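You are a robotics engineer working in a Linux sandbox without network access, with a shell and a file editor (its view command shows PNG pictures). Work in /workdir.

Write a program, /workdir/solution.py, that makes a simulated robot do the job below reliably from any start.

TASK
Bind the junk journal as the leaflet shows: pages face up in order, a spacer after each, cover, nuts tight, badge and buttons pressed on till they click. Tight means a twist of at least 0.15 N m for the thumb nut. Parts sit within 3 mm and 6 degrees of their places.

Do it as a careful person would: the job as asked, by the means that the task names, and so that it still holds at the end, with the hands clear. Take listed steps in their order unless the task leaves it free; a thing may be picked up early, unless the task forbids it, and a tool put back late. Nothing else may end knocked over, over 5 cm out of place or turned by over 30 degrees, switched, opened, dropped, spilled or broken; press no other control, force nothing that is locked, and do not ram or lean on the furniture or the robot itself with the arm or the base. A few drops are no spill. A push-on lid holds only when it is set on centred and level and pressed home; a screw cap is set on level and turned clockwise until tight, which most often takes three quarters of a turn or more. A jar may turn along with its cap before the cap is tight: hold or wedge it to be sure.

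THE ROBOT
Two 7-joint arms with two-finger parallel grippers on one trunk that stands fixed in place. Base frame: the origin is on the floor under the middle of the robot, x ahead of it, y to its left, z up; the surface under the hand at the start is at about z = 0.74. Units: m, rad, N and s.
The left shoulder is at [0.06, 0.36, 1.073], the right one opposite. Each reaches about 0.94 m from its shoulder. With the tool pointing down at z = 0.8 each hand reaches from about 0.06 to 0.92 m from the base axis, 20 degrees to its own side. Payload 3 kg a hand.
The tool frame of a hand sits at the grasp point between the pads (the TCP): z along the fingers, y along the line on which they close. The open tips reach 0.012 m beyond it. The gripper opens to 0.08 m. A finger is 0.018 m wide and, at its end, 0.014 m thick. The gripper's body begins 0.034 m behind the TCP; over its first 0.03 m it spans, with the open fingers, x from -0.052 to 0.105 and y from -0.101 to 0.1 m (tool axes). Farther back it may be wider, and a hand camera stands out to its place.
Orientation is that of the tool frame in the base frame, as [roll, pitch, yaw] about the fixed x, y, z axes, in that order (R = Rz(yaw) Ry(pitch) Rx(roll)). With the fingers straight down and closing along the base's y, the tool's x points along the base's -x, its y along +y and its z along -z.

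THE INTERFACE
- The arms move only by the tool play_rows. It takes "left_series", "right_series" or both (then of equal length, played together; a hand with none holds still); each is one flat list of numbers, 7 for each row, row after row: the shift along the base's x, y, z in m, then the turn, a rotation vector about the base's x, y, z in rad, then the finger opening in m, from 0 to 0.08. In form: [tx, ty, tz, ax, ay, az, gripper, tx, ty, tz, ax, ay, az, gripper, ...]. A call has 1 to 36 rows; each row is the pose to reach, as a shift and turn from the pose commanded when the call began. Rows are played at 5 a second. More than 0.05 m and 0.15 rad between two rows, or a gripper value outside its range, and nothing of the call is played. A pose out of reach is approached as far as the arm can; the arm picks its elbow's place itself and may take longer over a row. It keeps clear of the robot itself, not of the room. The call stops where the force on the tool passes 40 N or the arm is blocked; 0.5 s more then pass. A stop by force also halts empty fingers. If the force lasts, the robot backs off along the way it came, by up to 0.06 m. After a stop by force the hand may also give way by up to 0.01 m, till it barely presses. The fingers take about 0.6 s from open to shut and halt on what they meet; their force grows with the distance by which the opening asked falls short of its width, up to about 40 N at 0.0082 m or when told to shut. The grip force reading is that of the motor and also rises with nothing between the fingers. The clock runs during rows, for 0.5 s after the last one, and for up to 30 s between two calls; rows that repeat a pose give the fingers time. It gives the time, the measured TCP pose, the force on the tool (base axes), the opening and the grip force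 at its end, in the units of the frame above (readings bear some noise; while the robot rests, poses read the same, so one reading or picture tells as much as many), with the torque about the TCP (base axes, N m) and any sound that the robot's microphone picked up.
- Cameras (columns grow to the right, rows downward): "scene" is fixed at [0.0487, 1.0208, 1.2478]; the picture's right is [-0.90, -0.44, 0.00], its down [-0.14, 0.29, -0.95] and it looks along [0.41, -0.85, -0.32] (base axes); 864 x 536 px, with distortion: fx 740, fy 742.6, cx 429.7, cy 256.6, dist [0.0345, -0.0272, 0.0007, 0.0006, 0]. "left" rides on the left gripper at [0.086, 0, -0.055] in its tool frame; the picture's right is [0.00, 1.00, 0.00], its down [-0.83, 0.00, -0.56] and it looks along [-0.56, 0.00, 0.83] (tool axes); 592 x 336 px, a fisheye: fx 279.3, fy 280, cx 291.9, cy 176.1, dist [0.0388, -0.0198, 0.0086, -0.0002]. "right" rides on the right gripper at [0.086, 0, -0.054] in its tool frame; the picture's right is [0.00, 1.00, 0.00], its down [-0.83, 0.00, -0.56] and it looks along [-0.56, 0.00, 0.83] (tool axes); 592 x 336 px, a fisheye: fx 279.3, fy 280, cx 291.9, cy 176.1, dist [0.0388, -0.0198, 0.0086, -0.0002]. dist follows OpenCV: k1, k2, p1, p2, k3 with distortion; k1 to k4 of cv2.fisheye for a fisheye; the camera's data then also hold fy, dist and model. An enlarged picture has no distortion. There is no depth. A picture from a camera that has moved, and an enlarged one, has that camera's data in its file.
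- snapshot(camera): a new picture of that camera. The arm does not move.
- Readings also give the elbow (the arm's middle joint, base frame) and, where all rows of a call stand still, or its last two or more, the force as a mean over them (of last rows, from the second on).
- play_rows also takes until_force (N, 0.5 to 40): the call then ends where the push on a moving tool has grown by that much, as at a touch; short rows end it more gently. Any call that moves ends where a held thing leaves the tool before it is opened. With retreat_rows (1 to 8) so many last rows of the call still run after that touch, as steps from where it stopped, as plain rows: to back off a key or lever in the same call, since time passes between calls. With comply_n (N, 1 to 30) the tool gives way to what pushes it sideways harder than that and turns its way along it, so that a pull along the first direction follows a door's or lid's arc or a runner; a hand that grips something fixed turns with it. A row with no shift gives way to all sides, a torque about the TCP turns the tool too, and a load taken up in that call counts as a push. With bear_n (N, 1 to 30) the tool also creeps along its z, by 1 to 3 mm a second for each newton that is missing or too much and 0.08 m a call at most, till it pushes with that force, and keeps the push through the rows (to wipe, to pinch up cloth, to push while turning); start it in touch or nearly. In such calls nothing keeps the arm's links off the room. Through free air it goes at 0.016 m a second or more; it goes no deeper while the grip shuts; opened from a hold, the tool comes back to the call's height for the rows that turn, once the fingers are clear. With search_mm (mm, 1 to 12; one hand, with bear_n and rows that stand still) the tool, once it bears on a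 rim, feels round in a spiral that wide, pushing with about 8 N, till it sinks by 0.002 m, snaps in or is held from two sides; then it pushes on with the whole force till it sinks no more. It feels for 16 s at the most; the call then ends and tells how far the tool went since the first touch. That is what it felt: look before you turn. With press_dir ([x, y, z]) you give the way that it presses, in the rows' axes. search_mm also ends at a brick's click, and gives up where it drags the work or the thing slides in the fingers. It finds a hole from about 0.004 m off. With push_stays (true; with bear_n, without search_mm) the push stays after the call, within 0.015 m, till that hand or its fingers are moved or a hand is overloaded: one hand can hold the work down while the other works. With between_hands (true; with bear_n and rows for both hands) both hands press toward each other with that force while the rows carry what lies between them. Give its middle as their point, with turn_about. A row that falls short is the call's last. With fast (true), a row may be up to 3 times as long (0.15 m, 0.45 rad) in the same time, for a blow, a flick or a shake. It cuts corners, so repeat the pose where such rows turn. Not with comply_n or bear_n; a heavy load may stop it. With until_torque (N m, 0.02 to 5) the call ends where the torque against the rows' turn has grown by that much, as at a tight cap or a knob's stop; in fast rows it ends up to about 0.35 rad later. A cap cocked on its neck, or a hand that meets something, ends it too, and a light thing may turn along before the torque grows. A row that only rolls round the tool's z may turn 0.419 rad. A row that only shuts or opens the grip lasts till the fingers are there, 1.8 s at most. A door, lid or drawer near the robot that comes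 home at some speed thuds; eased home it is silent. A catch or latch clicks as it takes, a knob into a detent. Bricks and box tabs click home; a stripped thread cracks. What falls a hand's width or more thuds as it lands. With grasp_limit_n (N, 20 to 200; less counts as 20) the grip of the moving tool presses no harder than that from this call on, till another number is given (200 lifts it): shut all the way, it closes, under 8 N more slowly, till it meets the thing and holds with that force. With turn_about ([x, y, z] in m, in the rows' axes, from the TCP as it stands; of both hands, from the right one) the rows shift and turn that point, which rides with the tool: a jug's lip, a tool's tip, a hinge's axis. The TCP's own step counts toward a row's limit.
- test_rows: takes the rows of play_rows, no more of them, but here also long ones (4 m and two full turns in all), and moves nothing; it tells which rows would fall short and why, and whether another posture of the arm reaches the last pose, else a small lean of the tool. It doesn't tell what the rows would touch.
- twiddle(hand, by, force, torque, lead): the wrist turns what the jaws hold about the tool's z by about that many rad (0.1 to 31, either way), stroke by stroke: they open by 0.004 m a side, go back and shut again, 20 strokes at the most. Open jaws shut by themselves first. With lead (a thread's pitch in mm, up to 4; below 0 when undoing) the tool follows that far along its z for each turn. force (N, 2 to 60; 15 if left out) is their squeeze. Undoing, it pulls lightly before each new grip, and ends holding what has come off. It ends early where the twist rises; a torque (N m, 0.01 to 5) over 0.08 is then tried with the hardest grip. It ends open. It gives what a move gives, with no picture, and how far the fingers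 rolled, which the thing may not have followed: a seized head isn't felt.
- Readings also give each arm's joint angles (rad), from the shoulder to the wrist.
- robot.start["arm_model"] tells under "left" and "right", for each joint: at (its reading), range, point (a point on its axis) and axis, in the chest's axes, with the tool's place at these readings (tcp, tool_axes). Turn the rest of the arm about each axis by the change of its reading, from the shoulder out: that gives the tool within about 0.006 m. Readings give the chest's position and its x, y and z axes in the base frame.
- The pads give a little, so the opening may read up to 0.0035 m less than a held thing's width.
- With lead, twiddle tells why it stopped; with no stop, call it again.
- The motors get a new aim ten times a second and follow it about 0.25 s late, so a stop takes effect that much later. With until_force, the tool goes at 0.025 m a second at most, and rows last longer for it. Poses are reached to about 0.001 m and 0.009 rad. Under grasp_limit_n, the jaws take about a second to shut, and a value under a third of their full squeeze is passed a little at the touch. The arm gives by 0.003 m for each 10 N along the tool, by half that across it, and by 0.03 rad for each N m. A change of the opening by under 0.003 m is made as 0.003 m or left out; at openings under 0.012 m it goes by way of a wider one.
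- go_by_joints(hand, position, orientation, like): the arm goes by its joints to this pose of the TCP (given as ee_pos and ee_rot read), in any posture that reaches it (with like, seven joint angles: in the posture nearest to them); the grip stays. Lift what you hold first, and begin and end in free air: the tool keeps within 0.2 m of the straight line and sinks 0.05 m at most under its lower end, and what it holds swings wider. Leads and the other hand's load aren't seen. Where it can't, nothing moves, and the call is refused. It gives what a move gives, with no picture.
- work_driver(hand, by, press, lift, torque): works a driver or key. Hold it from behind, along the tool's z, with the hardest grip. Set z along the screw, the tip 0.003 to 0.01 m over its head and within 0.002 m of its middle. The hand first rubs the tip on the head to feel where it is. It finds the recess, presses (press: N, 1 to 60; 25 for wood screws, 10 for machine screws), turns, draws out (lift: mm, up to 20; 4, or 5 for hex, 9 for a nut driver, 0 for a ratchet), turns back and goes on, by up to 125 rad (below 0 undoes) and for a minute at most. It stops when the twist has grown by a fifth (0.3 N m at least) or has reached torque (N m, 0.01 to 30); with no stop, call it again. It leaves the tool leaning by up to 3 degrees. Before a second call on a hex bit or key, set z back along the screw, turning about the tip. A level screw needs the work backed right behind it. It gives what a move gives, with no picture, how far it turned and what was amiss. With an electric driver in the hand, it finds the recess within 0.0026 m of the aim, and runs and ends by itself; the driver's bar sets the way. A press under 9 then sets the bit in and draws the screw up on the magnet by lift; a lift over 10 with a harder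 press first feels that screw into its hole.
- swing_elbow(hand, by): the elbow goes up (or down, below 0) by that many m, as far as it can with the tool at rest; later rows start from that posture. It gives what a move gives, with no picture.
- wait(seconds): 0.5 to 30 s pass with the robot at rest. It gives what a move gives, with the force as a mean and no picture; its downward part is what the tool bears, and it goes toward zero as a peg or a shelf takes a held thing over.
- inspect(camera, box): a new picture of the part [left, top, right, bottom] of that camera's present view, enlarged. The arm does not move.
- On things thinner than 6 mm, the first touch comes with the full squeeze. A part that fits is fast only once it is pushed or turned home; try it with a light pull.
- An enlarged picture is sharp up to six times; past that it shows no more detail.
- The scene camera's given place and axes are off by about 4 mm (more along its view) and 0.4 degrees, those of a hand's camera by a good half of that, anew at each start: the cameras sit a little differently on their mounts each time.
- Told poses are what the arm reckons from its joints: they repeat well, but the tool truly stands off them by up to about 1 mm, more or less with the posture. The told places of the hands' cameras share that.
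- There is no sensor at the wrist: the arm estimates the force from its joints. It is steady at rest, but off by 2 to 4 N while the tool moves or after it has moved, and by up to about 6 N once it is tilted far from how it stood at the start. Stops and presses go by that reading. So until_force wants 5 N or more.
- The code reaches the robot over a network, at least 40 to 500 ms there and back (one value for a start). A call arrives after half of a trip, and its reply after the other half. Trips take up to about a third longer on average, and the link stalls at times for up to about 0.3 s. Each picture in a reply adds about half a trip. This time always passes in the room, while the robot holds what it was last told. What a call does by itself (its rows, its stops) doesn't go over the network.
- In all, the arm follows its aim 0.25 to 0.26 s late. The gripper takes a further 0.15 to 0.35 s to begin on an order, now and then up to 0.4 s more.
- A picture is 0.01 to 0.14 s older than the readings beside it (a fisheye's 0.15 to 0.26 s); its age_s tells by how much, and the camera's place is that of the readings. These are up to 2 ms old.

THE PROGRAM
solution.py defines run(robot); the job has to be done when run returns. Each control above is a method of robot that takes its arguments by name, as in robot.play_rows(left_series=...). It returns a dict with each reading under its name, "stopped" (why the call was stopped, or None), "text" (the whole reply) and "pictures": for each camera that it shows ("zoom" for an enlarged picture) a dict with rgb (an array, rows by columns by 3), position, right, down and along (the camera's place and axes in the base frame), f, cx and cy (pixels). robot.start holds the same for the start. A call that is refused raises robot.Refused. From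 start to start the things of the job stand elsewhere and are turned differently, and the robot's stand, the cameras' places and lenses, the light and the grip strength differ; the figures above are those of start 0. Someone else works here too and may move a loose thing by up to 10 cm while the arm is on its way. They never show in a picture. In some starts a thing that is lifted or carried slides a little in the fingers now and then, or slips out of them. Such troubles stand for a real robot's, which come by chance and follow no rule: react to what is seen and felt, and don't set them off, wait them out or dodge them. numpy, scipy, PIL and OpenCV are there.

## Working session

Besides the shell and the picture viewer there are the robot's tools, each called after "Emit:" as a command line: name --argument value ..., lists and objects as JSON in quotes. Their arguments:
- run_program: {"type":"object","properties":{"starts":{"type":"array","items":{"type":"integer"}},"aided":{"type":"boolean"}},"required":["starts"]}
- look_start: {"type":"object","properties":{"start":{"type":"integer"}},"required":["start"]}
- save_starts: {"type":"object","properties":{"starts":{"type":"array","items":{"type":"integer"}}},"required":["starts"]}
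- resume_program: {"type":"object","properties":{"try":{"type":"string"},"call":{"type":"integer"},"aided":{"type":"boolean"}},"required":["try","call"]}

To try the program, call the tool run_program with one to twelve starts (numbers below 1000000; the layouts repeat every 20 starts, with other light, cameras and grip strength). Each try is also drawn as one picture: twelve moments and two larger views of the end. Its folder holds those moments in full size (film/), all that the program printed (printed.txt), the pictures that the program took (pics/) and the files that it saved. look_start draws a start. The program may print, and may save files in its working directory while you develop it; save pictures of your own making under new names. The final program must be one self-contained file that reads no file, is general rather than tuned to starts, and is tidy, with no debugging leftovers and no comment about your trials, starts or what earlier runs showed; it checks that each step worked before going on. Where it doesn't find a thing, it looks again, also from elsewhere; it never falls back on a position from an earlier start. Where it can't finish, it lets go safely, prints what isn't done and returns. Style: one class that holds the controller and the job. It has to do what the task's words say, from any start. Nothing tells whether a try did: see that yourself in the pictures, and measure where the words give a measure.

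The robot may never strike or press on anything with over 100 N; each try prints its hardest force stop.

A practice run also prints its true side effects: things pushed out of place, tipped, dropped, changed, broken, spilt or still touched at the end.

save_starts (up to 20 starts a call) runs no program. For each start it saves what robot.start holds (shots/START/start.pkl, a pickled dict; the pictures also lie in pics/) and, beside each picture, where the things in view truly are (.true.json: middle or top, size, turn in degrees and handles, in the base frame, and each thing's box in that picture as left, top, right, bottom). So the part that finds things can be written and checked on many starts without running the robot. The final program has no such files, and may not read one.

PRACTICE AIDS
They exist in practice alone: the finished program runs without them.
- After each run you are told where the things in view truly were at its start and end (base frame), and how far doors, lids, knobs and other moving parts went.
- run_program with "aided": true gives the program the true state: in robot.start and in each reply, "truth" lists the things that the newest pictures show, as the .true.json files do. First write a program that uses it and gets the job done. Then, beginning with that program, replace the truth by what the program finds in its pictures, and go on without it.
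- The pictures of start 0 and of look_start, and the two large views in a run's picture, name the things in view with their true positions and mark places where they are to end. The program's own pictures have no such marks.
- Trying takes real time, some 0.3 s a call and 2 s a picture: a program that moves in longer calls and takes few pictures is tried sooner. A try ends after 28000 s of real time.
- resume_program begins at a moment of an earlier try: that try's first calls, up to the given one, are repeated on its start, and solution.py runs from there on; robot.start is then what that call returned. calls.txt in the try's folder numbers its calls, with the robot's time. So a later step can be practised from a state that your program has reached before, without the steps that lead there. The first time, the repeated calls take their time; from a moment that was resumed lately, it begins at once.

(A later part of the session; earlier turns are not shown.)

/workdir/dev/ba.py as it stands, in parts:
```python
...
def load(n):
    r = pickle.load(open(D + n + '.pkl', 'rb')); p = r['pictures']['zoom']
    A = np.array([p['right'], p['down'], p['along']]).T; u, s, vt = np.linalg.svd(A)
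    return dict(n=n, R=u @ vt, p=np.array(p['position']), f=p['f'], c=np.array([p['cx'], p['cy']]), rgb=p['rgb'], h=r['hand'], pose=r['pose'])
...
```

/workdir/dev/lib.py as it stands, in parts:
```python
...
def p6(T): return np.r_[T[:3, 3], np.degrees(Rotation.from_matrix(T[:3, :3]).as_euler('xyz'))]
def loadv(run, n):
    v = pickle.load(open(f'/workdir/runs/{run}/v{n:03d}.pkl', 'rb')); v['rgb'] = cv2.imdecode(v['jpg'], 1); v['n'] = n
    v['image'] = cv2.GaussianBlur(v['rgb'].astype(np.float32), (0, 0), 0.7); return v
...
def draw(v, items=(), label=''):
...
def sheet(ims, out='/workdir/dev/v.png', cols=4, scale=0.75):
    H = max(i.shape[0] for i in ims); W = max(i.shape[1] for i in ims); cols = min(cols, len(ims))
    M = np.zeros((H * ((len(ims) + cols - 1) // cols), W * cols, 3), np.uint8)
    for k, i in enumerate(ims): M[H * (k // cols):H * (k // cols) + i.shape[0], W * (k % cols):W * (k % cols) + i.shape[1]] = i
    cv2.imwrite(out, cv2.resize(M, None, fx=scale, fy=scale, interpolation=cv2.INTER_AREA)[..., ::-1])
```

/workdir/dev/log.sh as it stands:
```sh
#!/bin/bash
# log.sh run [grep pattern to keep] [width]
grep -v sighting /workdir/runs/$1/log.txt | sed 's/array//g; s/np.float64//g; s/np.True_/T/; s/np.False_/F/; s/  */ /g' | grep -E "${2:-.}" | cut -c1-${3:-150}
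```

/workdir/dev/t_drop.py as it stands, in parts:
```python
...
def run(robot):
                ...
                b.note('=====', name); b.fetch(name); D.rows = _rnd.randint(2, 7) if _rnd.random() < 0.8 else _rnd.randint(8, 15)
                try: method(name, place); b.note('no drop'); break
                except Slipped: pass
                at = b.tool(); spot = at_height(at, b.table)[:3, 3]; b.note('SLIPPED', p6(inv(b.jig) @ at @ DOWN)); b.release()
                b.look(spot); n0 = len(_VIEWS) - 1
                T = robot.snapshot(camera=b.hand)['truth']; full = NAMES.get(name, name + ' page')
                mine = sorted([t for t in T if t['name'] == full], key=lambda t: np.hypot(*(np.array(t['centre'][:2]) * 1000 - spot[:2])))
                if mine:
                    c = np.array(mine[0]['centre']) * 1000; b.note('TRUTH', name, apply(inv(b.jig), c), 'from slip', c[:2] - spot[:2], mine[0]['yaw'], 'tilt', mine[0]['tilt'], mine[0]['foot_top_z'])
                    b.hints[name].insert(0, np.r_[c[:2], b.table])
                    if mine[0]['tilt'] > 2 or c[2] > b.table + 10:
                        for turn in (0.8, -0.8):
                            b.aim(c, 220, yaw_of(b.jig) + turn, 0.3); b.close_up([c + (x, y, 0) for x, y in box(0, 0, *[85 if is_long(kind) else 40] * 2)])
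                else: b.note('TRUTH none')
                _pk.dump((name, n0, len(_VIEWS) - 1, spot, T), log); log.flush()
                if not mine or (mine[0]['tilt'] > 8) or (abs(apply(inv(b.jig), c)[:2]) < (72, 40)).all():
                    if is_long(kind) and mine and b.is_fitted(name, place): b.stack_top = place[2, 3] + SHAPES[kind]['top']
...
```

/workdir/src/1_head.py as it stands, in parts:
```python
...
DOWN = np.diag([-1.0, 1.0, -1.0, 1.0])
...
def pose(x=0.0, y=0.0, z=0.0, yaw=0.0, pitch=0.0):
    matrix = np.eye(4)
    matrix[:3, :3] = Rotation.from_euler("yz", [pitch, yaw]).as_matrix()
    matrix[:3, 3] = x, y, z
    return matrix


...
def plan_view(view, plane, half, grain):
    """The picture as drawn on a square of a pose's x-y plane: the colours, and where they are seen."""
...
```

```bash
cd /workdir; for r in runs/019_*; do r=${r#runs/}; echo == $r; dev/log.sh $r 'SLIPPED|TRUTH|GAVE|no drop' 150 | sed 's/SLIPPED/S/; s/TRUTH/T/; s/from slip//' | awk '/\] S /{s=$4" "$5" "$6" "$7; next} /GAVE UP.*awkward/{next} {print $0, "| at", s; s=""}' | cut -d' ' -f2- ; done
```

```text
== 019_start300
v14] T blue [ 28.42 162.86 20.4 ]  [ 21.7 124.6] -92.0 tilt 24 [0.745, 0.776] | at [ 6.55 38.29 108.6
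v21] T spacer [ 1.23 17.89 23.4 ]  [ 2.4 -0.8] -90.0 tilt 0 [0.76, 0.766] | at [-1.17 18.7 94.4 0.09
v30] T red [ 1.41 -22.5 23.6 ]  [ 1.5 -21.7] 90.0 tilt 180 [0.76, 0.768] | at [-0.1 -0.8 91.1 -1.18
v37] T spacer [ 1.23 19.89 23.4 ]  [1.6 0.7] -90.0 tilt 0 [0.76, 0.766] | at [ -0.37 19.2 111.3
v54] GAVE UP Unfinished('the yellow was not found') | at 
v63] T spacer [-47.69 80.96 15.4 ]  [ 5.7 -25.6] -91.0 tilt 15 [0.74, 0.769] | at [-53.35 106.57 109.6 0.09
v68] T green [ 18.5 219.87 18.4 ]  [ 10.1 113. ] -91.0 tilt 0 [0.754, 0.762] | at [ 8.25 106.88 109.2
v88] T spacer [ 1.23 19.89 23.4 ]  [ 16. -31.1] -90.0 tilt 0 [0.76, 0.766] | at [-14.73 51.02 111.2 0.09
v93] T purple [ 31.49 -186.49 15.6 ]  [ 18. -110.1] -89.0 tilt 14 [0.745, 0.767] | at [ 13.44 -76.4 109.1
v108] T spacer [ 1.23 18.89 23.4 ]  [ 26.1 -21.4] -90.0 tilt 0 [0.76, 0.766] | at [-24.84 40.33 111.6 -0.21
v124] GAVE UP Unfinished('the cover was not found') | at 
v127] T nut [18.35 92.51 6.6 ]  [-8.6 65.5] -111.0 tilt 9 [0.739, 0.755] | at [ 26.98 27.01 115.
v134] T nut [-10.65 103.49 15.6 ]  [17.5 67.5] 96.0 tilt 149 [0.745, 0.767] | at [-28.12 35.98 116.9 0.32
== 019_start302
v14] T blue [ 7.04 75.12 9.4 ]  [ 1.8 37.9] -89.0 tilt 1 [0.745, 0.754] | at [ 5.28 37.22 109.1
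v25] T spacer [-68.96 75.04 2.4 ]  [-68.3 56.5] -90.0 tilt 0 [0.74, 0.746] | at [ -0.6 18.61 110.4
v41] T red [-9.47 1.87 54.7 ]  [-8.8 2.3] -79.0 tilt 60 [0.763, 0.827] | at [ -0.67 -0.44 109.5
v47] T spacer [-1.9 19.11 24.4 ]  [ 33.7 -59.2] -90.0 tilt 0 [0.762, 0.768] | at [-35.66 78.27 111.2 0.32
v52] T yellow [ -3.81 -65.89 5.4 ]  [ -3.3 -65.6] 88.0 tilt 164 [0.734, 0.757] | at [ -0.58 -0.29 107.8
v61] T spacer [-1.9 18.11 24.4 ]  [ 39.5 -52.8] -90.0 tilt 0 [0.762, 0.768] | at [-41.45 70.87 110.6 0.21
v66] T green [ 17.98 133.13 17.4 ]  [ 2.1 95.1] -89.0 tilt 0 [0.754, 0.762] | at [ 15.98 38.03 108.4
v78] T spacer [-1.9 19.11 35.4 ]  [-2.4 0.2] -90.0 tilt 12 [0.771, 0.78] | at [ 0.5 18.91 93.5
v90] T purple [-1.47 -0.14 65.7 ]  [-0.4 -0.9] -92.0 tilt 34 [0.787, 0.825] | at [-1.07 0.76 93.1 0.61
v98] T spacer [-1.9 19.11 24.4 ]  [-2.7 0. ] -90.0 tilt 0 [0.762, 0.768] | at [ 0.8 19.11 94.
v103] T cover [ 21.42 -198.15 15.7 ]  [ 13.6 -123.2] -85.0 tilt 11 [0.745, 0.767] | at [ 7.89 -74.94 108.4
v109] T nut [-131.46 27.93 5.7 ]  [-100.2 5.8] 21.0 tilt 0 [0.74, 0.752] | at [-31.26 22.08 113.9 -0.03
v113] T nut [40.54 18.84 76.7 ]  [-0.6 -0.6] 73.0 tilt 0 [0.811, 0.823] | at [ 41.14 19.44 102.2
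v120] T nut [-46.47 -4.11 43.7 ]  [ -4.4 -22.2] 44.0 tilt 167 [0.775, 0.794] | at [-42.06 18.08 115.4 -0.15
v128] T badge [ 2.52 -6.14 47.7 ]  [2.5 2.7] -90.0 tilt 13 [0.781, 0.796] | at [ 0.02 -8.84 112.3
v133] T button [-136.42 88.94 3.7 ]  [-183.2 100.5] 89.0 tilt 0 [0.74, 0.749] | at [ 46.72 -11.67 110.5
v136] T button [-156.45 45.95 3.7 ]  [-59.5 -20.8] 84.0 tilt 0 [0.74, 0.749] | at [-96.93 66.71 110.3 0.09
v139] T button [-123.45 44.93 3.7 ]  [-142. 48.6] 58.0 tilt 0 [0.74, 0.749] | at [ 18.53 -3.75 111.
v155] T button [-206.44 53.98 3.7 ]  [-80.6 32.2] 67.0 tilt 0 [0.74, 0.749] | at [-125.86 21.73 111. 0.38
v158] T button [-124.46 27.93 3.7 ]  [-53.2 29.8] -38.0 tilt 180 [0.74, 0.749] | at [-71.27 -1.9 110.7 -0.09
== 019_start306
v14] T blue [ 4.56 61.68 10.8 ]  [ 4. 61.7] 91.0 tilt 163 [0.738, 0.763] | at [ 0.38 -0.01 109.6
v20] T spacer [-125.12 176.05 16.8 ]  [-55.9 -13.5] -90.0 tilt 0 [0.754, 0.76] | at [-69.18 189.39 110.7 -0.09
v33] T red [ 0.54 1.64 64.1 ]  [1. 1.8] -88.0 tilt 26 [0.784, 0.823] | at [ -0.46 -0.16 108.7
v39] T spacer [-0.56 19.69 22.8 ]  [-0.5 0.2] -90.0 tilt 0 [0.76, 0.766] | at [ -0.07 19.49 112.
v44] T yellow [ 1.37 -2.32 54.8 ]  [ 2.6 -2.2] -90.0 tilt 53 [0.77, 0.82] | at [ -1.22 -0.11 108.5
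v57] T spacer [-0.56 19.69 22.8 ]  [-0.9 0.3] -90.0 tilt 0 [0.76, 0.766] | at [ 0.33 19.39 93.9
v62] T green [ 25.77 136.62 17.8 ]  [17.7 99.1] -92.0 tilt 0 [0.754, 0.762] | at [ 7.79 37.57 109.7
v84] T spacer [-159.54 -169.28 3.1 ]  [-68.7 -81.2] 88.0 tilt 180 [0.74, 0.746] | at [-90.8 -88.11 110.7 0.09
v96] T purple [-0.46 1.64 65.1 ]  [-1.4 1.1] -90.0 tilt 32 [0.786, 0.823] | at [ 0.94 0.54 91.5
v102] T spacer [-0.45 19.64 23.1 ]  [22.8 28.2] -90.0 tilt 1 [0.76, 0.766] | at [-23.26 -8.54 110.5 -0.02
v107] T cover [-0.46 -0.36 62.1 ]  [-0.2 -0.2] -90.0 tilt 3 [0.796, 0.808] | at [ -0.26 -0.16 109.6
v114] T nut [-70.49 -72.32 7.1 ]  [-39. -36.1] 27.0 tilt 12 [0.738, 0.756] | at [-31.47 -36.24 113.1 0.38
v119] T nut [ -67.54 -176.32 6.1 ]  [ -6.9 -138.4] -26.0 tilt 0 [0.74, 0.752] | at [-60.58 -37.93 111.8 0.09
v123] T nut [-111.54 -171.3 6.1 ]  [ -69.2 -190.9] -52.0 tilt 180 [0.74, 0.752] | at [-42.25 19.56 99. 0.21
v132] T badge [ -71.51 -119.32 4.1 ]  [ -71.5 -110.2] 88.0 tilt 180 [0.74, 0.748] | at [ 0.04 -9.16 112.4
v138] T button [ 13.5 -85.36 4.1 ]  [-34. -73.9] -160.0 tilt 180 [0.74, 0.749] | at [ 47.54 -11.48 110.3
v143] T button [-46.49 -73.33 4.1 ]  [ 0.5 -62.6] 58.0 tilt 0 [0.74, 0.749] | at [-46.96 -10.73 111.5 -0.09
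v147] no drop | at 
== 019_start308
v14] T blue [ 20.97 189.04 19.21]  [ 12. 113.5] -88.0 tilt 3 [0.754, 0.765] | at [ 9.02 75.54 109.11
v41] T spacer [-126. 123.98 17.21]  [-69.6 -30.8] -90.0 tilt 0 [0.754, 0.76] | at [-56.41 154.81 110.41 0.03
v53] T red [-1.89 7.35 49.7 ]  [-1.4 7.9] 90.0 tilt 92 [0.762, 0.819] | at [ -0.48 -0.55 108.7
v68] T spacer [-0.9 19.35 24.7 ]  [33.1 6.2] -90.0 tilt 0 [0.762, 0.768] | at [-33.99 13.11 110.6 -0.44
v73] T yellow [19.03 57.04 15.21]  [19.5 57.6] -90.0 tilt 24 [0.74, 0.77] | at [ -0.44 -0.57 109.11
v102] GAVE UP Unfinished('the spacer could not be picked up') | at 
v106] T green [ -4.92 -58.97 9.21]  [ -5.2 -58.2] 90.0 tilt 158 [0.735, 0.763] | at [ 0.26 -0.77 91.71
v123] T spacer [-99.88 6.24 16.7 ]  [-16. 66.7] -116.0 tilt 16 [0.74, 0.774] | at [-83.81 -60.44 111.6 -0.49
v134] T purple [ 26.41 -257.62 19.7 ]  [ 14. -140.9] -86.0 tilt 20 [0.744, 0.776] | at [ 12.25 -116.74 109.7
v145] T spacer [-0.9 19.35 24.7 ]  [-0.5 0.9] -90.0 tilt 0 [0.762, 0.768] | at [ -0.4 18.45 111.3
v161] GAVE UP Unfinished('the cover was not found') | at 
v164] T nut [ 31.14 -15.61 27.7 ]  [-10.7 -35. ] 55.0 tilt 180 [0.762, 0.774] | at [ 41.8 19.4 115.9
v176] T nut [-38.87 -8.69 33.7 ]  [ 3.3 -27.3] 3.0 tilt 90 [0.758, 0.79] | at [-42.2 18.6 116.1 0.21
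v181] T badge [-139.81 -56.81 3.7 ]  [-19.8 -8.5] 32.0 tilt 0 [0.74, 0.748] | at [-120.02 -48.28 111.2 0.09
v184] T badge [-151.87 -6.82 3.7 ]  [-102.7 19.5] -5.0 tilt 0 [0.74, 0.748] | at [-49.15 -26.2 111.5 -0.09
v187] T badge [-113.82 -53.78 3.7 ]  [-64. -44.8] 47.0 tilt 180 [0.74, 0.748] | at [-49.87 -8.9 110.4 -0.03
v192] T button [-175.96 73.15 3.7 ]  [-223.1 85.3] -110.0 tilt 180 [0.74, 0.749] | at [ 47.24 -11.9 111.1
v197] T button [-109.91 30.23 8.7 ]  [-11.8 7.9] 168.0 tilt 90 [0.737, 0.761] | at [-98.1 22.34 111.5 -0.09
== 019_start311
v14] T blue [ 4.95 40.01 32.4 ]  [ 4.8 40.3] -90.0 tilt 61 [0.746, 0.799] | at [ 0.18 -0.29 109.2
v20] T spacer [-48.12 132.97 21.4 ]  [-34.3 79.8] -91.0 tilt 3 [0.756, 0.767] | at [-13.76 53.2 111.1 -0.21
v32] T red [ 19.96 -72.02 7. ]  [ 20.4 -71.5] -90.0 tilt 7 [0.74, 0.755] | at [ -0.66 -0.58 108.1
v53] T spacer [-1.03 20.01 22.4 ]  [-1.3 0.5] -90.0 tilt 0 [0.76, 0.766] | at [ 0.27 19.51 110.9
v58] T yellow [32.91 91.03 12.4 ]  [32.4 90.8] -92.0 tilt 8 [0.745, 0.761] | at [ 0.58 0.21 109.
v80] GAVE UP Unfinished('the yellow was not found') | at 
v84] T spacer [-1.03 20.01 22.4 ]  [-1.5 1.5] -90.0 tilt 0 [0.76, 0.766] | at [ 0.47 18.51 110.6
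v89] T green [ 38.76 292.04 15.4 ]  [ 18.2 134.7] -87.0 tilt 13 [0.745, 0.767] | at [ 20.66 157.32 109.5
v96] T spacer [-1.03 20.01 22.4 ]  [-1.5 1. ] -90.0 tilt 0 [0.76, 0.766] | at [ 0.47 19.01 109.9
v101] T purple [ 52.63 -287.92 20. ]  [ 23.8 -132.9] -97.0 tilt 2 [0.753, 0.767] | at [ 28.42 -155.09 109.4
v112] T spacer [-19.06 51.99 14.4 ]  [ 12.1 -31.2] -99.0 tilt 35 [0.748, 0.763] | at [-31.18 83.18 111.1 0.09
v117] T cover [ 10.93 -62.05 14. ]  [ 10.6 -60.9] -90.0 tilt 21 [0.74, 0.769] | at [ 0.15 -1.18 109.4
v123] GAVE UP Slipped() | at 
v128] T nut [-42.32 19.79 77. ]  [-0.6 0.7] 164.0 tilt 0 [0.811, 0.823] | at [-41.72 19.09 98.7 0.32
== 019_start315
v14] T blue [ 29.15 197.2 15.51]  [ 17.5 123.1] -98.0 tilt 11 [0.745, 0.767] | at [ 11.72 74.09 110.21
v20] T spacer [-62.84 176.14 21.51]  [-35. 89.] -94.0 tilt 8 [0.751, 0.772] | at [-27.78 87.16 110.51 0.09
v32] T red [ -0.73 -12.69 26.81]  [ -1.4 -12.4] -91.0 tilt 8 [0.759, 0.775] | at [ 0.65 -0.28 108.91
v38] T spacer [ 0.26 18.18 22.51]  [0.7 0. ] -90.0 tilt 0 [0.76, 0.766] | at [ -0.44 18.18 110.71
v66] GAVE UP Unfinished('the yellow was not found') | at 
v73] T spacer [-42.77 64.15 2.51]  [ 10.5 -42.5] 82.0 tilt 180 [0.74, 0.746] | at [-53.3 106.65 110.11 0.09
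v78] T green [ 20.11 276.19 13.51]  [ 7.6 120.8] -91.0 tilt 10 [0.745, 0.763] | at [ 12.58 155.39 109.21
v86] T spacer [ 0.26 18.18 22.51]  [ 1.1 -0.5] -90.0 tilt 0 [0.76, 0.766] | at [ -0.84 18.68 110.91
v91] T purple [ 20.46 -177.66 14.81]  [ 10.2 -100.5] -88.0 tilt 12 [0.745, 0.766] | at [ 10.14 -77.17 109.31
v103] T spacer [ 0.23 19.32 22.81]  [-0.5 -0.6] -90.0 tilt 0 [0.76, 0.766] | at [ 0.73 19.92 109.81
v119] GAVE UP Unfinished('the cover was not found') | at 
v122] T nut [-57.78 30.25 27.81]  [-100.3 11.1] 141.0 tilt 34 [0.756, 0.78] | at [ 42.53 19.27 116.61
v130] T nut [-57.78 30.25 27.81]  [-15.7 11.8] 141.0 tilt 34 [0.756, 0.78] | at [-42.07 18.47 116.31 0.21
v140] T badge [ 3.28 -26.68 31.81]  [ 3.5 -17.5] -67.0 tilt 0 [0.768, 0.776] | at [-0.24 -9.19 51.31 0.38
v145] T button [-65.73 -17.76 26.81]  [-112.9 -5.4] 99.0 tilt 0 [0.762, 0.771] | at [ 47.17 -12.23 110.31
v150] T button [-65.73 -17.76 26.81]  [12.1 -7.6] 99.0 tilt 0 [0.762, 0.771] | at [-77.84 -10.18 111.31 0.02
```

```bash
cd /workdir; python3 - <<'E'
import re,glob,numpy as np
for f in sorted(glob.glob('runs/01[689]_*/log.txt')):
    name=None; prev=None; out=[]
    for l in open(f):
        m=re.search(r'===== (\w+)',l)
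        if m: name=m[1]
        if ' width ' in l: prev=None
        m=re.search(r'v(\d+)\] held (?:\w+ )?\[([^\]]*)\] (\S+)',l)
        if m:
            v=np.array(m[2].split(),float)
            if abs(v[0])>2.3 and not 8<abs(v[0])<12 or abs(v[3])>2.5 or abs(v[4])>2.5 or float(m[3])<0.8 or (prev is not None and np.abs(v-prev)[:3].max()>1.2): out.append((name,int(m[1]),v.round(1).tolist(),m[3]))
            prev=v
    if out: print(f.split('/')[1],len(out)); [print('   ',o) for o in out[:7]]
E
python3 - <<'E'
exec(open('/workdir/dev/lib.py').read())
ims=[]
for run,n in (('300',14),('300',30),('300',134),('302',41),('302',52),('302',120),('306',132),('306',138),('308',53),('308',176),('308',197),('311',14),('311',112),('315',14),('315',20),('306',123)):
    ims.append(draw(loadv('019_start'+run,n+1),(),run))
sheet(ims,cols=4,scale=0.62)
E
```

```text
016_start112 2
    ('spacer', 53, [-0.1, -0.6, -12.8, -3.0, 0.4, 0.1], '1.0')
    ('spacer', 54, [-0.1, -0.6, -12.8, -2.9, 0.4, 0.1], '0.99')
016_start119 4
    ('button', 125, [-4.4, 2.8, -14.5, -0.8, -9.0, 0.0], '0.8')
    ('button', 131, [-2.4, 2.7, -16.1, -0.2, -11.2, -0.1], '0.9')
    ('button', 137, [-2.1, 1.0, -11.3, -1.6, -20.8, -0.3], '0.88')
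    ('button', 145, [-2.4, 3.1, -15.7, 0.1, -11.5, -0.1], '0.9')
018_start202 1
    ('badge', 98, [0.7, -0.4, -15.4, -0.2, -1.0, 0.8], '0.96')
018_start204 4
    ('spacer', 20, [0.4, 1.2, -12.0, 4.7, 0.0, -0.0], '0.96')
    ('spacer', 21, [0.4, 1.3, -12.0, 4.8, 0.0, -0.0], '0.97')
    ('nut', 80, [2.4, 0.9, -18.6, -0.2, -0.4, 0.2], '0.98')
    ('nut', 81, [2.3, 0.9, -18.5, 0.2, -0.5, 0.2], '1.0')
018_start207 2
    ('spacer', 67, [-0.2, -0.9, -12.5, -3.5, 0.5, -0.0], '1.0')
    ('spacer', 68, [-0.2, -0.9, -12.4, -3.4, 0.5, -0.0], '0.99')
018_start208 3
    ('badge', 107, [1.6, -0.8, -15.9, -0.1, 2.8, -0.1], '0.96')
    ('badge', 108, [2.2, -0.8, -16.7, -0.1, 3.1, -0.2], '0.95')
    ('badge', 109, [2.2, -0.8, -16.7, -0.0, 3.1, -0.2], '0.97')
019_start302 6
    ('button', 145, [0.0, -0.8, -12.8, 0.1, -1.1, 0.3], '0.76')
    ('button', 146, [-0.0, -0.7, -12.8, 0.3, -1.0, 0.3], '0.73')
    ('button', 148, [-0.3, -1.3, -12.8, -2.6, 3.2, 0.4], '0.73')
    ('button', 150, [2.5, -1.1, -14.6, -0.8, -0.4, 0.4], '0.78')
    ('button', 151, [2.5, -0.9, -14.5, -0.8, 0.0, 0.4], '0.71')
    ('button', 152, [12.1, -0.9, -20.2, -1.7, 19.3, 0.3], '0.79')
019_start306 2
    ('button', 146, [0.9, -0.6, -12.8, -0.5, -2.8, 0.4], '1.0')
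    ('button', 147, [1.8, -0.5, -13.9, -0.6, -18.0, 0.4], '1.0')
```

View /workdir/dev/v.png

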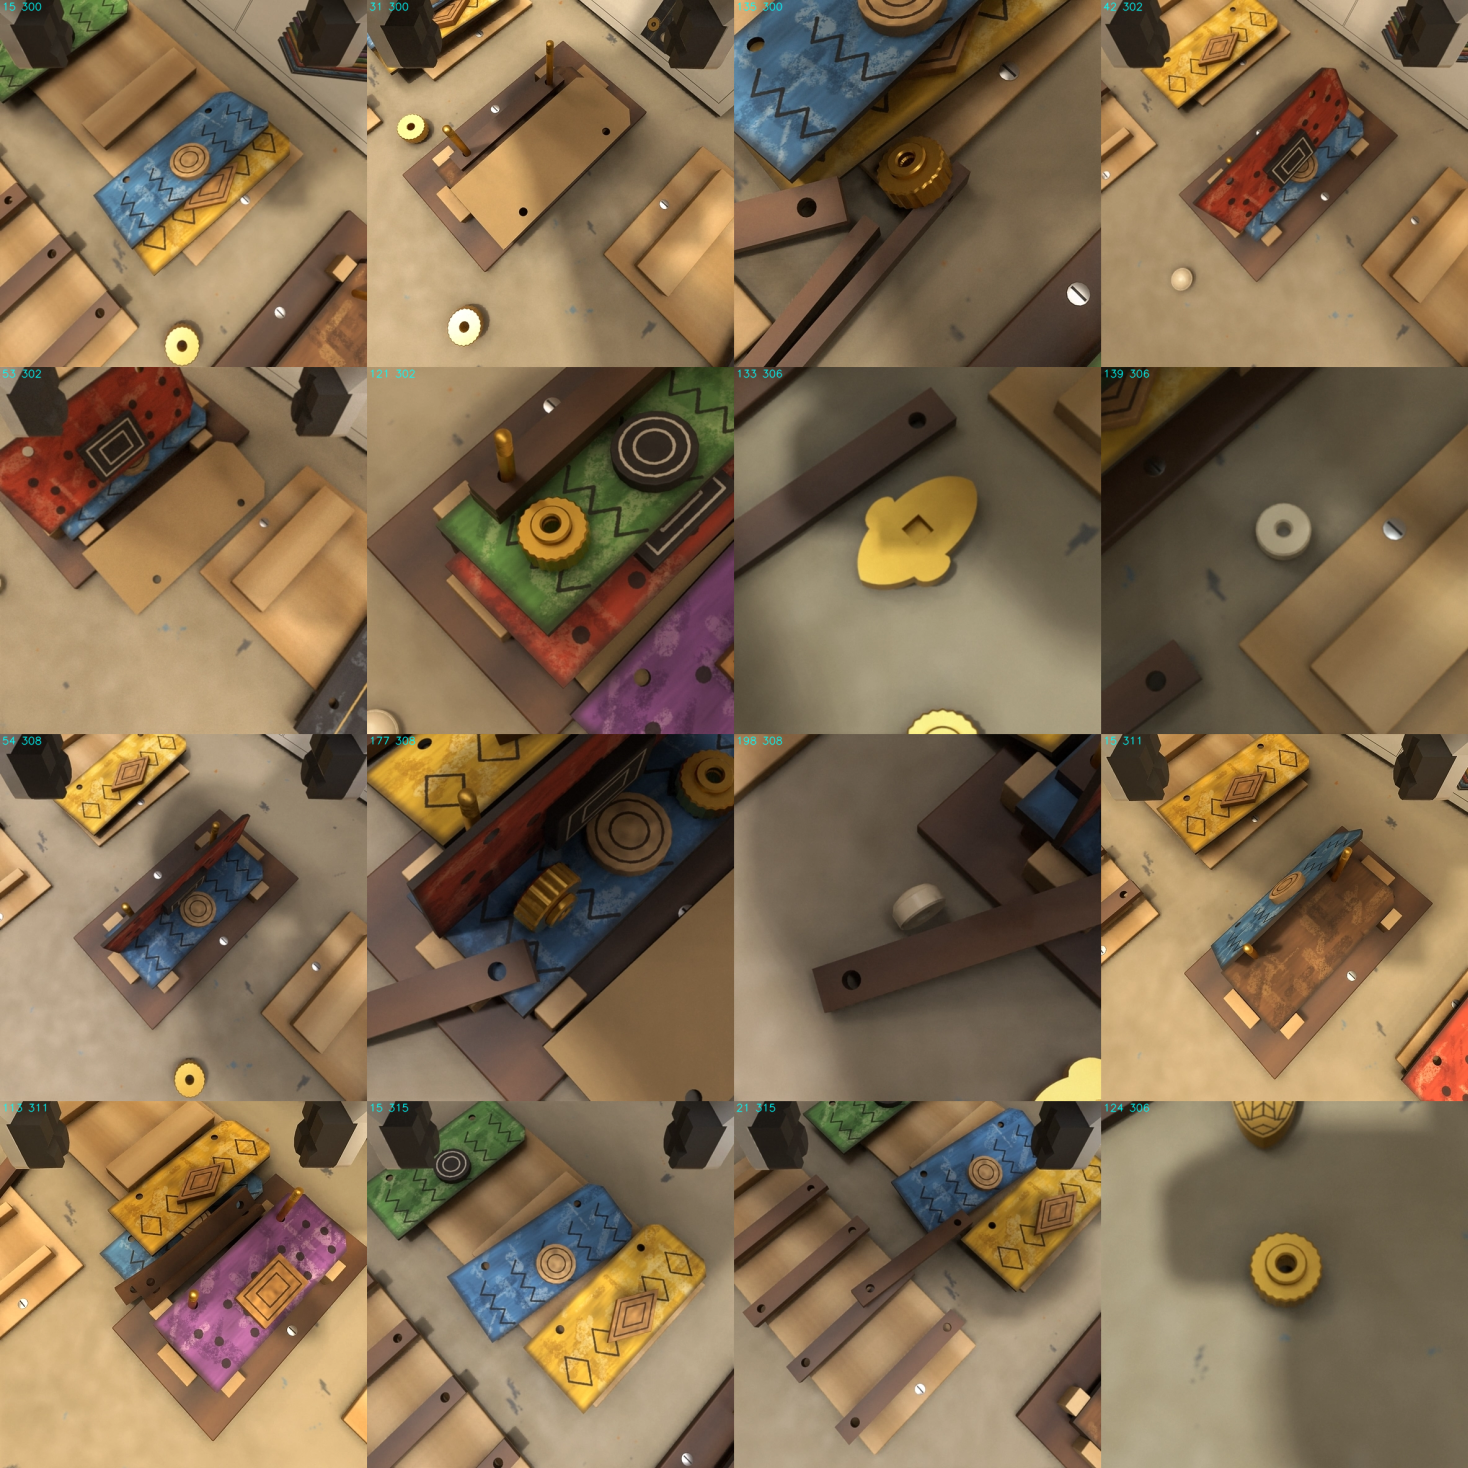

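```bash
cd /workdir; cut -c1-700 runs/019_start306/printed.txt | sed "s/'truth'.*//" | head -3; for r in 311 300; do dev/log.sh 019_start$r | tail -7 | cut -c1-330; done; grep -h PLAY runs/019_*/log.txt | grep -v "held thing left" | grep -v "snap" | sed 's/  */ /g' | cut -c1-260 | head -30
python3 - <<'E'
exec(open('/workdir/dev/lib.py').read())
ims=[]
def tr(run,n):
    f=open(f'/workdir/runs/019_start{run}/drops.pkl','rb')
    while True:
        d=pickle.load(f)
        if d[1]==n: return d
NAMES = {'nut': 'thumb nut', 'button': 'bone button', 'badge': 'mask badge'}
for run,n,z in (('306',123,12),('306',132,8),('306',138,9),('308',192,9)):
    name,n0,n1,spot,T=tr(run,n); t=[t for t in T if t['name']==NAMES[name] and t['tilt']>170][0]
    for k in (1,2):
        v=loadv('019_start'+run,n+k); c=np.array(t['centre'])*1000
        P=pose(c[0],c[1],v['table']+z,np.radians(-t['yaw']+90) if 0 else 0); im,_=plan_view(v,P,25 if name=='badge' else 12.5,0.125 if name=='badge' else 0.0625)
        im=np.clip(im*1.2,0,255).astype(np.uint8).copy(); g=0.125 if name=='badge' else 0.0625
        for m in range(-25,26):
            p=int(200+m/g); cv2.line(im,(p,0),(p,14 if m%5==0 else 6),(0,255,255),1); cv2.line(im,(0,p),(14 if m%5==0 else 6,p),(0,255,255),1)
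        ims.append(im)
sheet(ims,cols=4,scale=0.9)
E
```

```text
{'stopped': None, 'text': 'left hand would fall short: row 2 (row 2: the arm is stretched; short by 0.451 m and 0.0 rad; no clear posture reaches the last pose from here)', 'left hand would fall short': 'row 2 (row 2: the arm is stretched; short by 0.451 m and 0.0 rad; no clear posture reaches the last pose from here)', 
{'stopped': None, 'text': 'every row is in reach', 'every row is in reach': '', 
[1160 v130] GAVE UP Unfinished('awkward')
[1160 v130] ===== badge
[1179 v134] grip (([-0.11, 0. , 15.2 , -0.55, 0. , 3.09]), ((31.0), False)) 9.88
[1188 v136] pinned badge 0.87 [ 1.92 1.39 -5.02 0.02 -0.02 -0.03]
[1198 v136] left over 0.12
[1200 v136] width 29.8 32.8
[1218 v137] grip (([ 0., 0., 14., 0., 0., 0.]), ((31.0), True)) 1.54
[1014 v149] grip (([ 0.02, 0.11, 15.2 , -0.31, -0.26, -1.73]), ((45.69507973976645), False)) 21.59
[1019 v149] PLAY left {} [188.01 153.34 111.1 3.07 -22. -36.78] F [-2.4, 1.4, 6.0] w 53.7 stopped in row 13 (left hand): the force on the tool passed 
[1030 v152] grip (([ 0.08, -0.1 , 14. , 0. , 0. , 0.7 ]), ((34.078089151387616), False)) 33.63
[1035 v153] pinned badge 0.49 [-4.49 -5.21 -0.01 -0.01 -0.01 -0.08]
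[1048 v155] leaflet [263.02 -34.8 0. 0. 0. -0.05] 0.73
[1048 v155] grip (([-0.01, -0.17, 15.2 , 0.43, 0.16, -2.41]), ((34.078089151387616), False)) 12.14
[1058 v156] pinned badge 0.29 [ 2.85 -6.69 4. -0.02 0. -0.01]
[1008 v147] PLAY left {} [178.35 106.95 104.9 2.44 -21.89 -28.36] F [-3.1, 0.7, -1.6] w 38.1 stopped in row 11 (left hand): the force on the tool passed its limit at 45 N (the readings are from after the stop); the commanded pose is now the measured one None
[1019 v149] PLAY left {} [188.01 153.34 111.1 3.07 -22. -36.78] F [-2.4, 1.4, 6.0] w 53.7 stopped in row 13 (left hand): the force on the tool passed its limit at 44 N (the readings are from after the stop); the commanded pose is now the measured one None
[196 v22] PLAY right {} [-172.78 -548.54 280.2 0.44 -0.4 -0.06] F [-0.5, 0.8, -0.3] w 79.8 stopped in row 20 (right hand): the force on the tool passed its limit at 40 N (the readings are from after the stop); the commanded pose is now the measured one None
[530 v58] PLAY left {'until_force': 8} [-79.02 138.13 26. -0.21 0.11 -5.07] F [-1.0, -0.9, 0.0] w 22.1 stopped in row 5 (left hand): the force on the tool passed its limit at 40 N (the readings are from after the stop); the commanded pose is now the measured o
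[758 v83] PLAY right {} [-171.88 -548.74 280.6 0.21 0.4 0.06] F [0.3, -0.2, 0.0] w 80.0 stopped in row 18 (right hand): the force on the tool passed its limit at 40 N (the readings are from after the stop); the commanded pose is now the measured one None
[931 v122] PLAY right {} [-42.25 19.56 99. 0.21 -0.29 0.06] F [-0.2, 3.2, 2.2] w 0.0 None thud
[1113 v146] PLAY right {} [-46.46 -10.23 68.8 0.02 2.12 49.28] F [0.4, 0.9, 6.9] w 15.7 stopped in row 3 (right hand): the force on the tool passed its limit at 45 N (the readings are from after the stop); the commanded pose is now the measured one None
[216 v23] PLAY right {} [-160.52 -138.33 12.8 -0.03 0. 46.05] F [0.9, 0.3, 0.3] w 64.8 stopped in row 1 (right hand): the force on the tool passed its limit at 40 N (the readings are from after the stop); the commanded pose is now the measured one None
[279 v28] PLAY right {} [-118.31 -241.38 13.4 -0.09 -0.23 0.03] F [1.2, 0.0, 0.2] w 62.9 stopped in row 1 (right hand): the force on the tool passed its limit at 40 N (the readings are from after the stop); the commanded pose is now the measured one None
[591 v60] PLAY left {'until_force': 8} [-82.16 258.6 26.21 0.38 0.11 18.45] F [1.8, -2.2, -0.4] w 22.6 stopped in row 5 (left hand): the force on the tool passed its limit at 40 N (the readings are from after the stop); the commanded pose is now the measured o
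[367 v43] PLAY right {'until_force': 8} [-159.82 -241.27 12.5 -0.09 0. -0.03] F [0.7, -0.3, 1.5] w 64.1 stopped in row 11 (right hand): the force on the tool passed its limit at 40 N (the readings are from after the stop); the commanded pose is now the measure
[419 v48] PLAY right {} [-149.75 -131.74 12.5 -0.03 0.11 -0.32] F [1.1, 0.4, 1.0] w 54.7 stopped in row 1 (right hand): the force on the tool passed its limit at 40 N (the readings are from after the stop); the commanded pose is now the measured one None
```

View /workdir/dev/v.png

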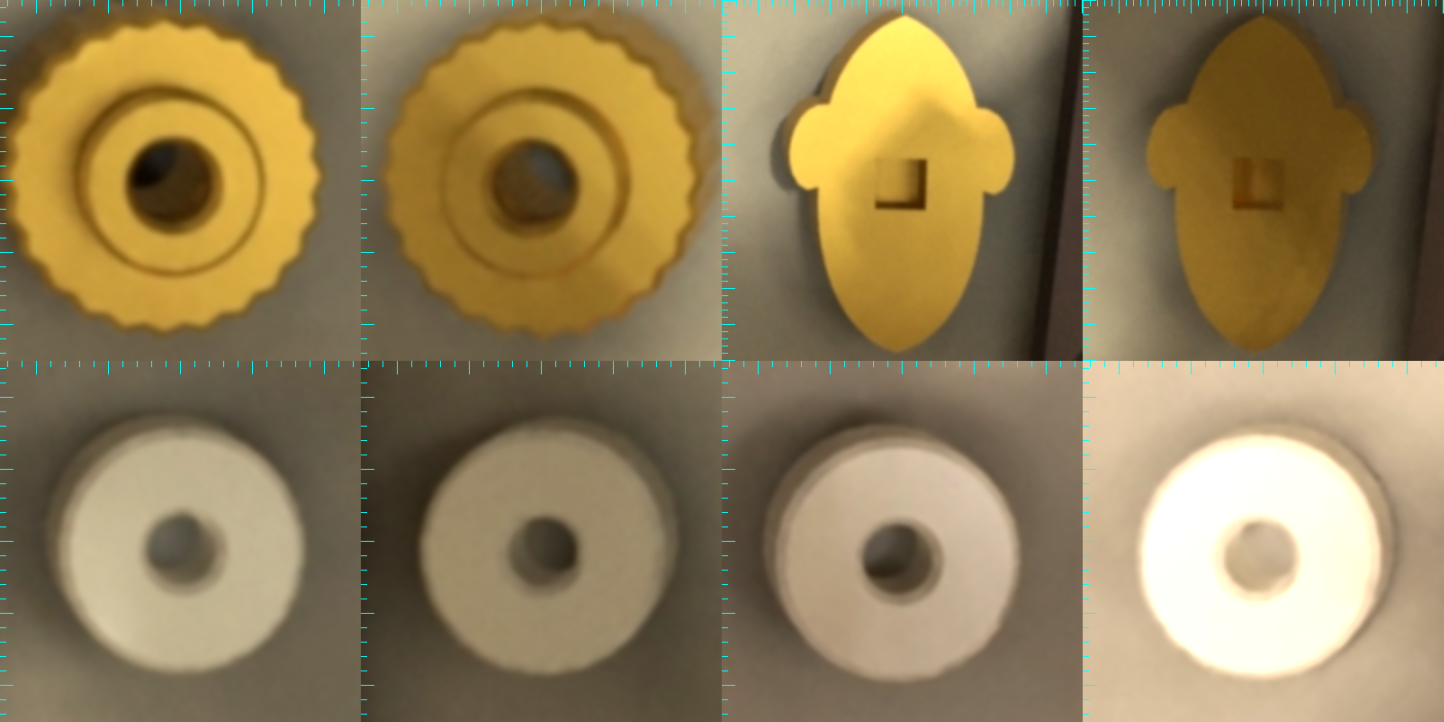

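```bash
cd /workdir; grep -n "v2[0-3]\]" runs/019_start306/log.txt | grep -v sighting| sed 's/  */ /g' | cut -c1-160; echo; dev/log.sh 019_start308 | grep -E "v(2[0-9])\]" | cut -c1-150 | head -40;  python3 - <<'E'
exec(open('/workdir/dev/lib.py').read())
for n in range(19,25):
    v=loadv('019_start306',n); print(n,v['hand'],p6(v['tool']@DOWN))
ims=[draw(loadv('019_start300',n),(),'300') for n in (145,146,149,155)]+[draw(loadv('019_start306',n),(),'306') for n in (0,21,22,23)]
sheet(ims,cols=4,scale=0.6)
E
```

```text
40:[136 v20] TRUTH spacer [-125.12 176.05 16.8 ] from slip [-55.9 -13.5] -90.0 tilt 0 [0.754, 0.76]
46:[146 v23] grip (array([ 0., 0., 13., 0., 0., 0.]), (np.float64(14.0), True)) 4.03

[162 v21] pinned blue 1.0 [ 0.26 -0.33 1.23 -0.05 0. -0.01]
[172 v21] left over 0.48
[174 v21] width 27.4 44.0
[197 v22] grip (([ 0., 0., 11., 0., 0., 0.]), ((56.0), True)) 0.57
[204 v23] pinned blue 0.99 [-0.41 -0.03 -0.2 -0. 0. -0. ]
[214 v23] left over 1.5
[216 v23] PLAY right {} [-160.52 -138.33 12.8 -0.03 0. 46.05] F [0.9, 0.3, 0.3] w 64.8 stopped in row 1 (right hand): the force on the tool passed its
[216 v23] width 64.8 0.2
[224 v24] grip (([ 0. , -9. , 15.5, 0. , 0. , 0. ]), (29, False)) 11.57
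[233 v26] pinned blue 0.91 [ 0.16 -0.28 -0.18 0. -0. -0. ]
[243 v26] left over 0.47
[245 v26] width 27.4 43.9
[261 v27] grip (([ 0., 0., 11., 0., 0., 0.]), ((56.0), True)) 0.0
[266 v28] pinned blue 1.0 [ 0.18 0. -0.18 -0. 0. -0. ]
[277 v28] left over 1.28
[279 v28] PLAY right {} [-118.31 -241.38 13.4 -0.09 -0.23 0.03] F [1.2, 0.0, 0.2] w 62.9 stopped in row 1 (right hand): the force on the tool passed i
[279 v28] width 62.9 5.6
[285 v29] grip (([ 0. , -9. , 15.5, 0. , 0. , 0. ]), (29, False)) 11.0
19 left [355.67 274.33 812.6   -0.01  -0.07  -0.21]
20 left [ 451.24  139.73 1027.57    0.09   34.33    0.12]
21 left [354.55 125.57 891.74   0.11  17.63  46.07]
22 left [356.78 125.35 890.31  -0.13  16.86 -45.9 ]
23 left [ 395.42  125.84 1027.38   -0.05   34.47    0.17]
24 left [376.58 228.14 812.39  -0.04  -0.19  -0.06]
```

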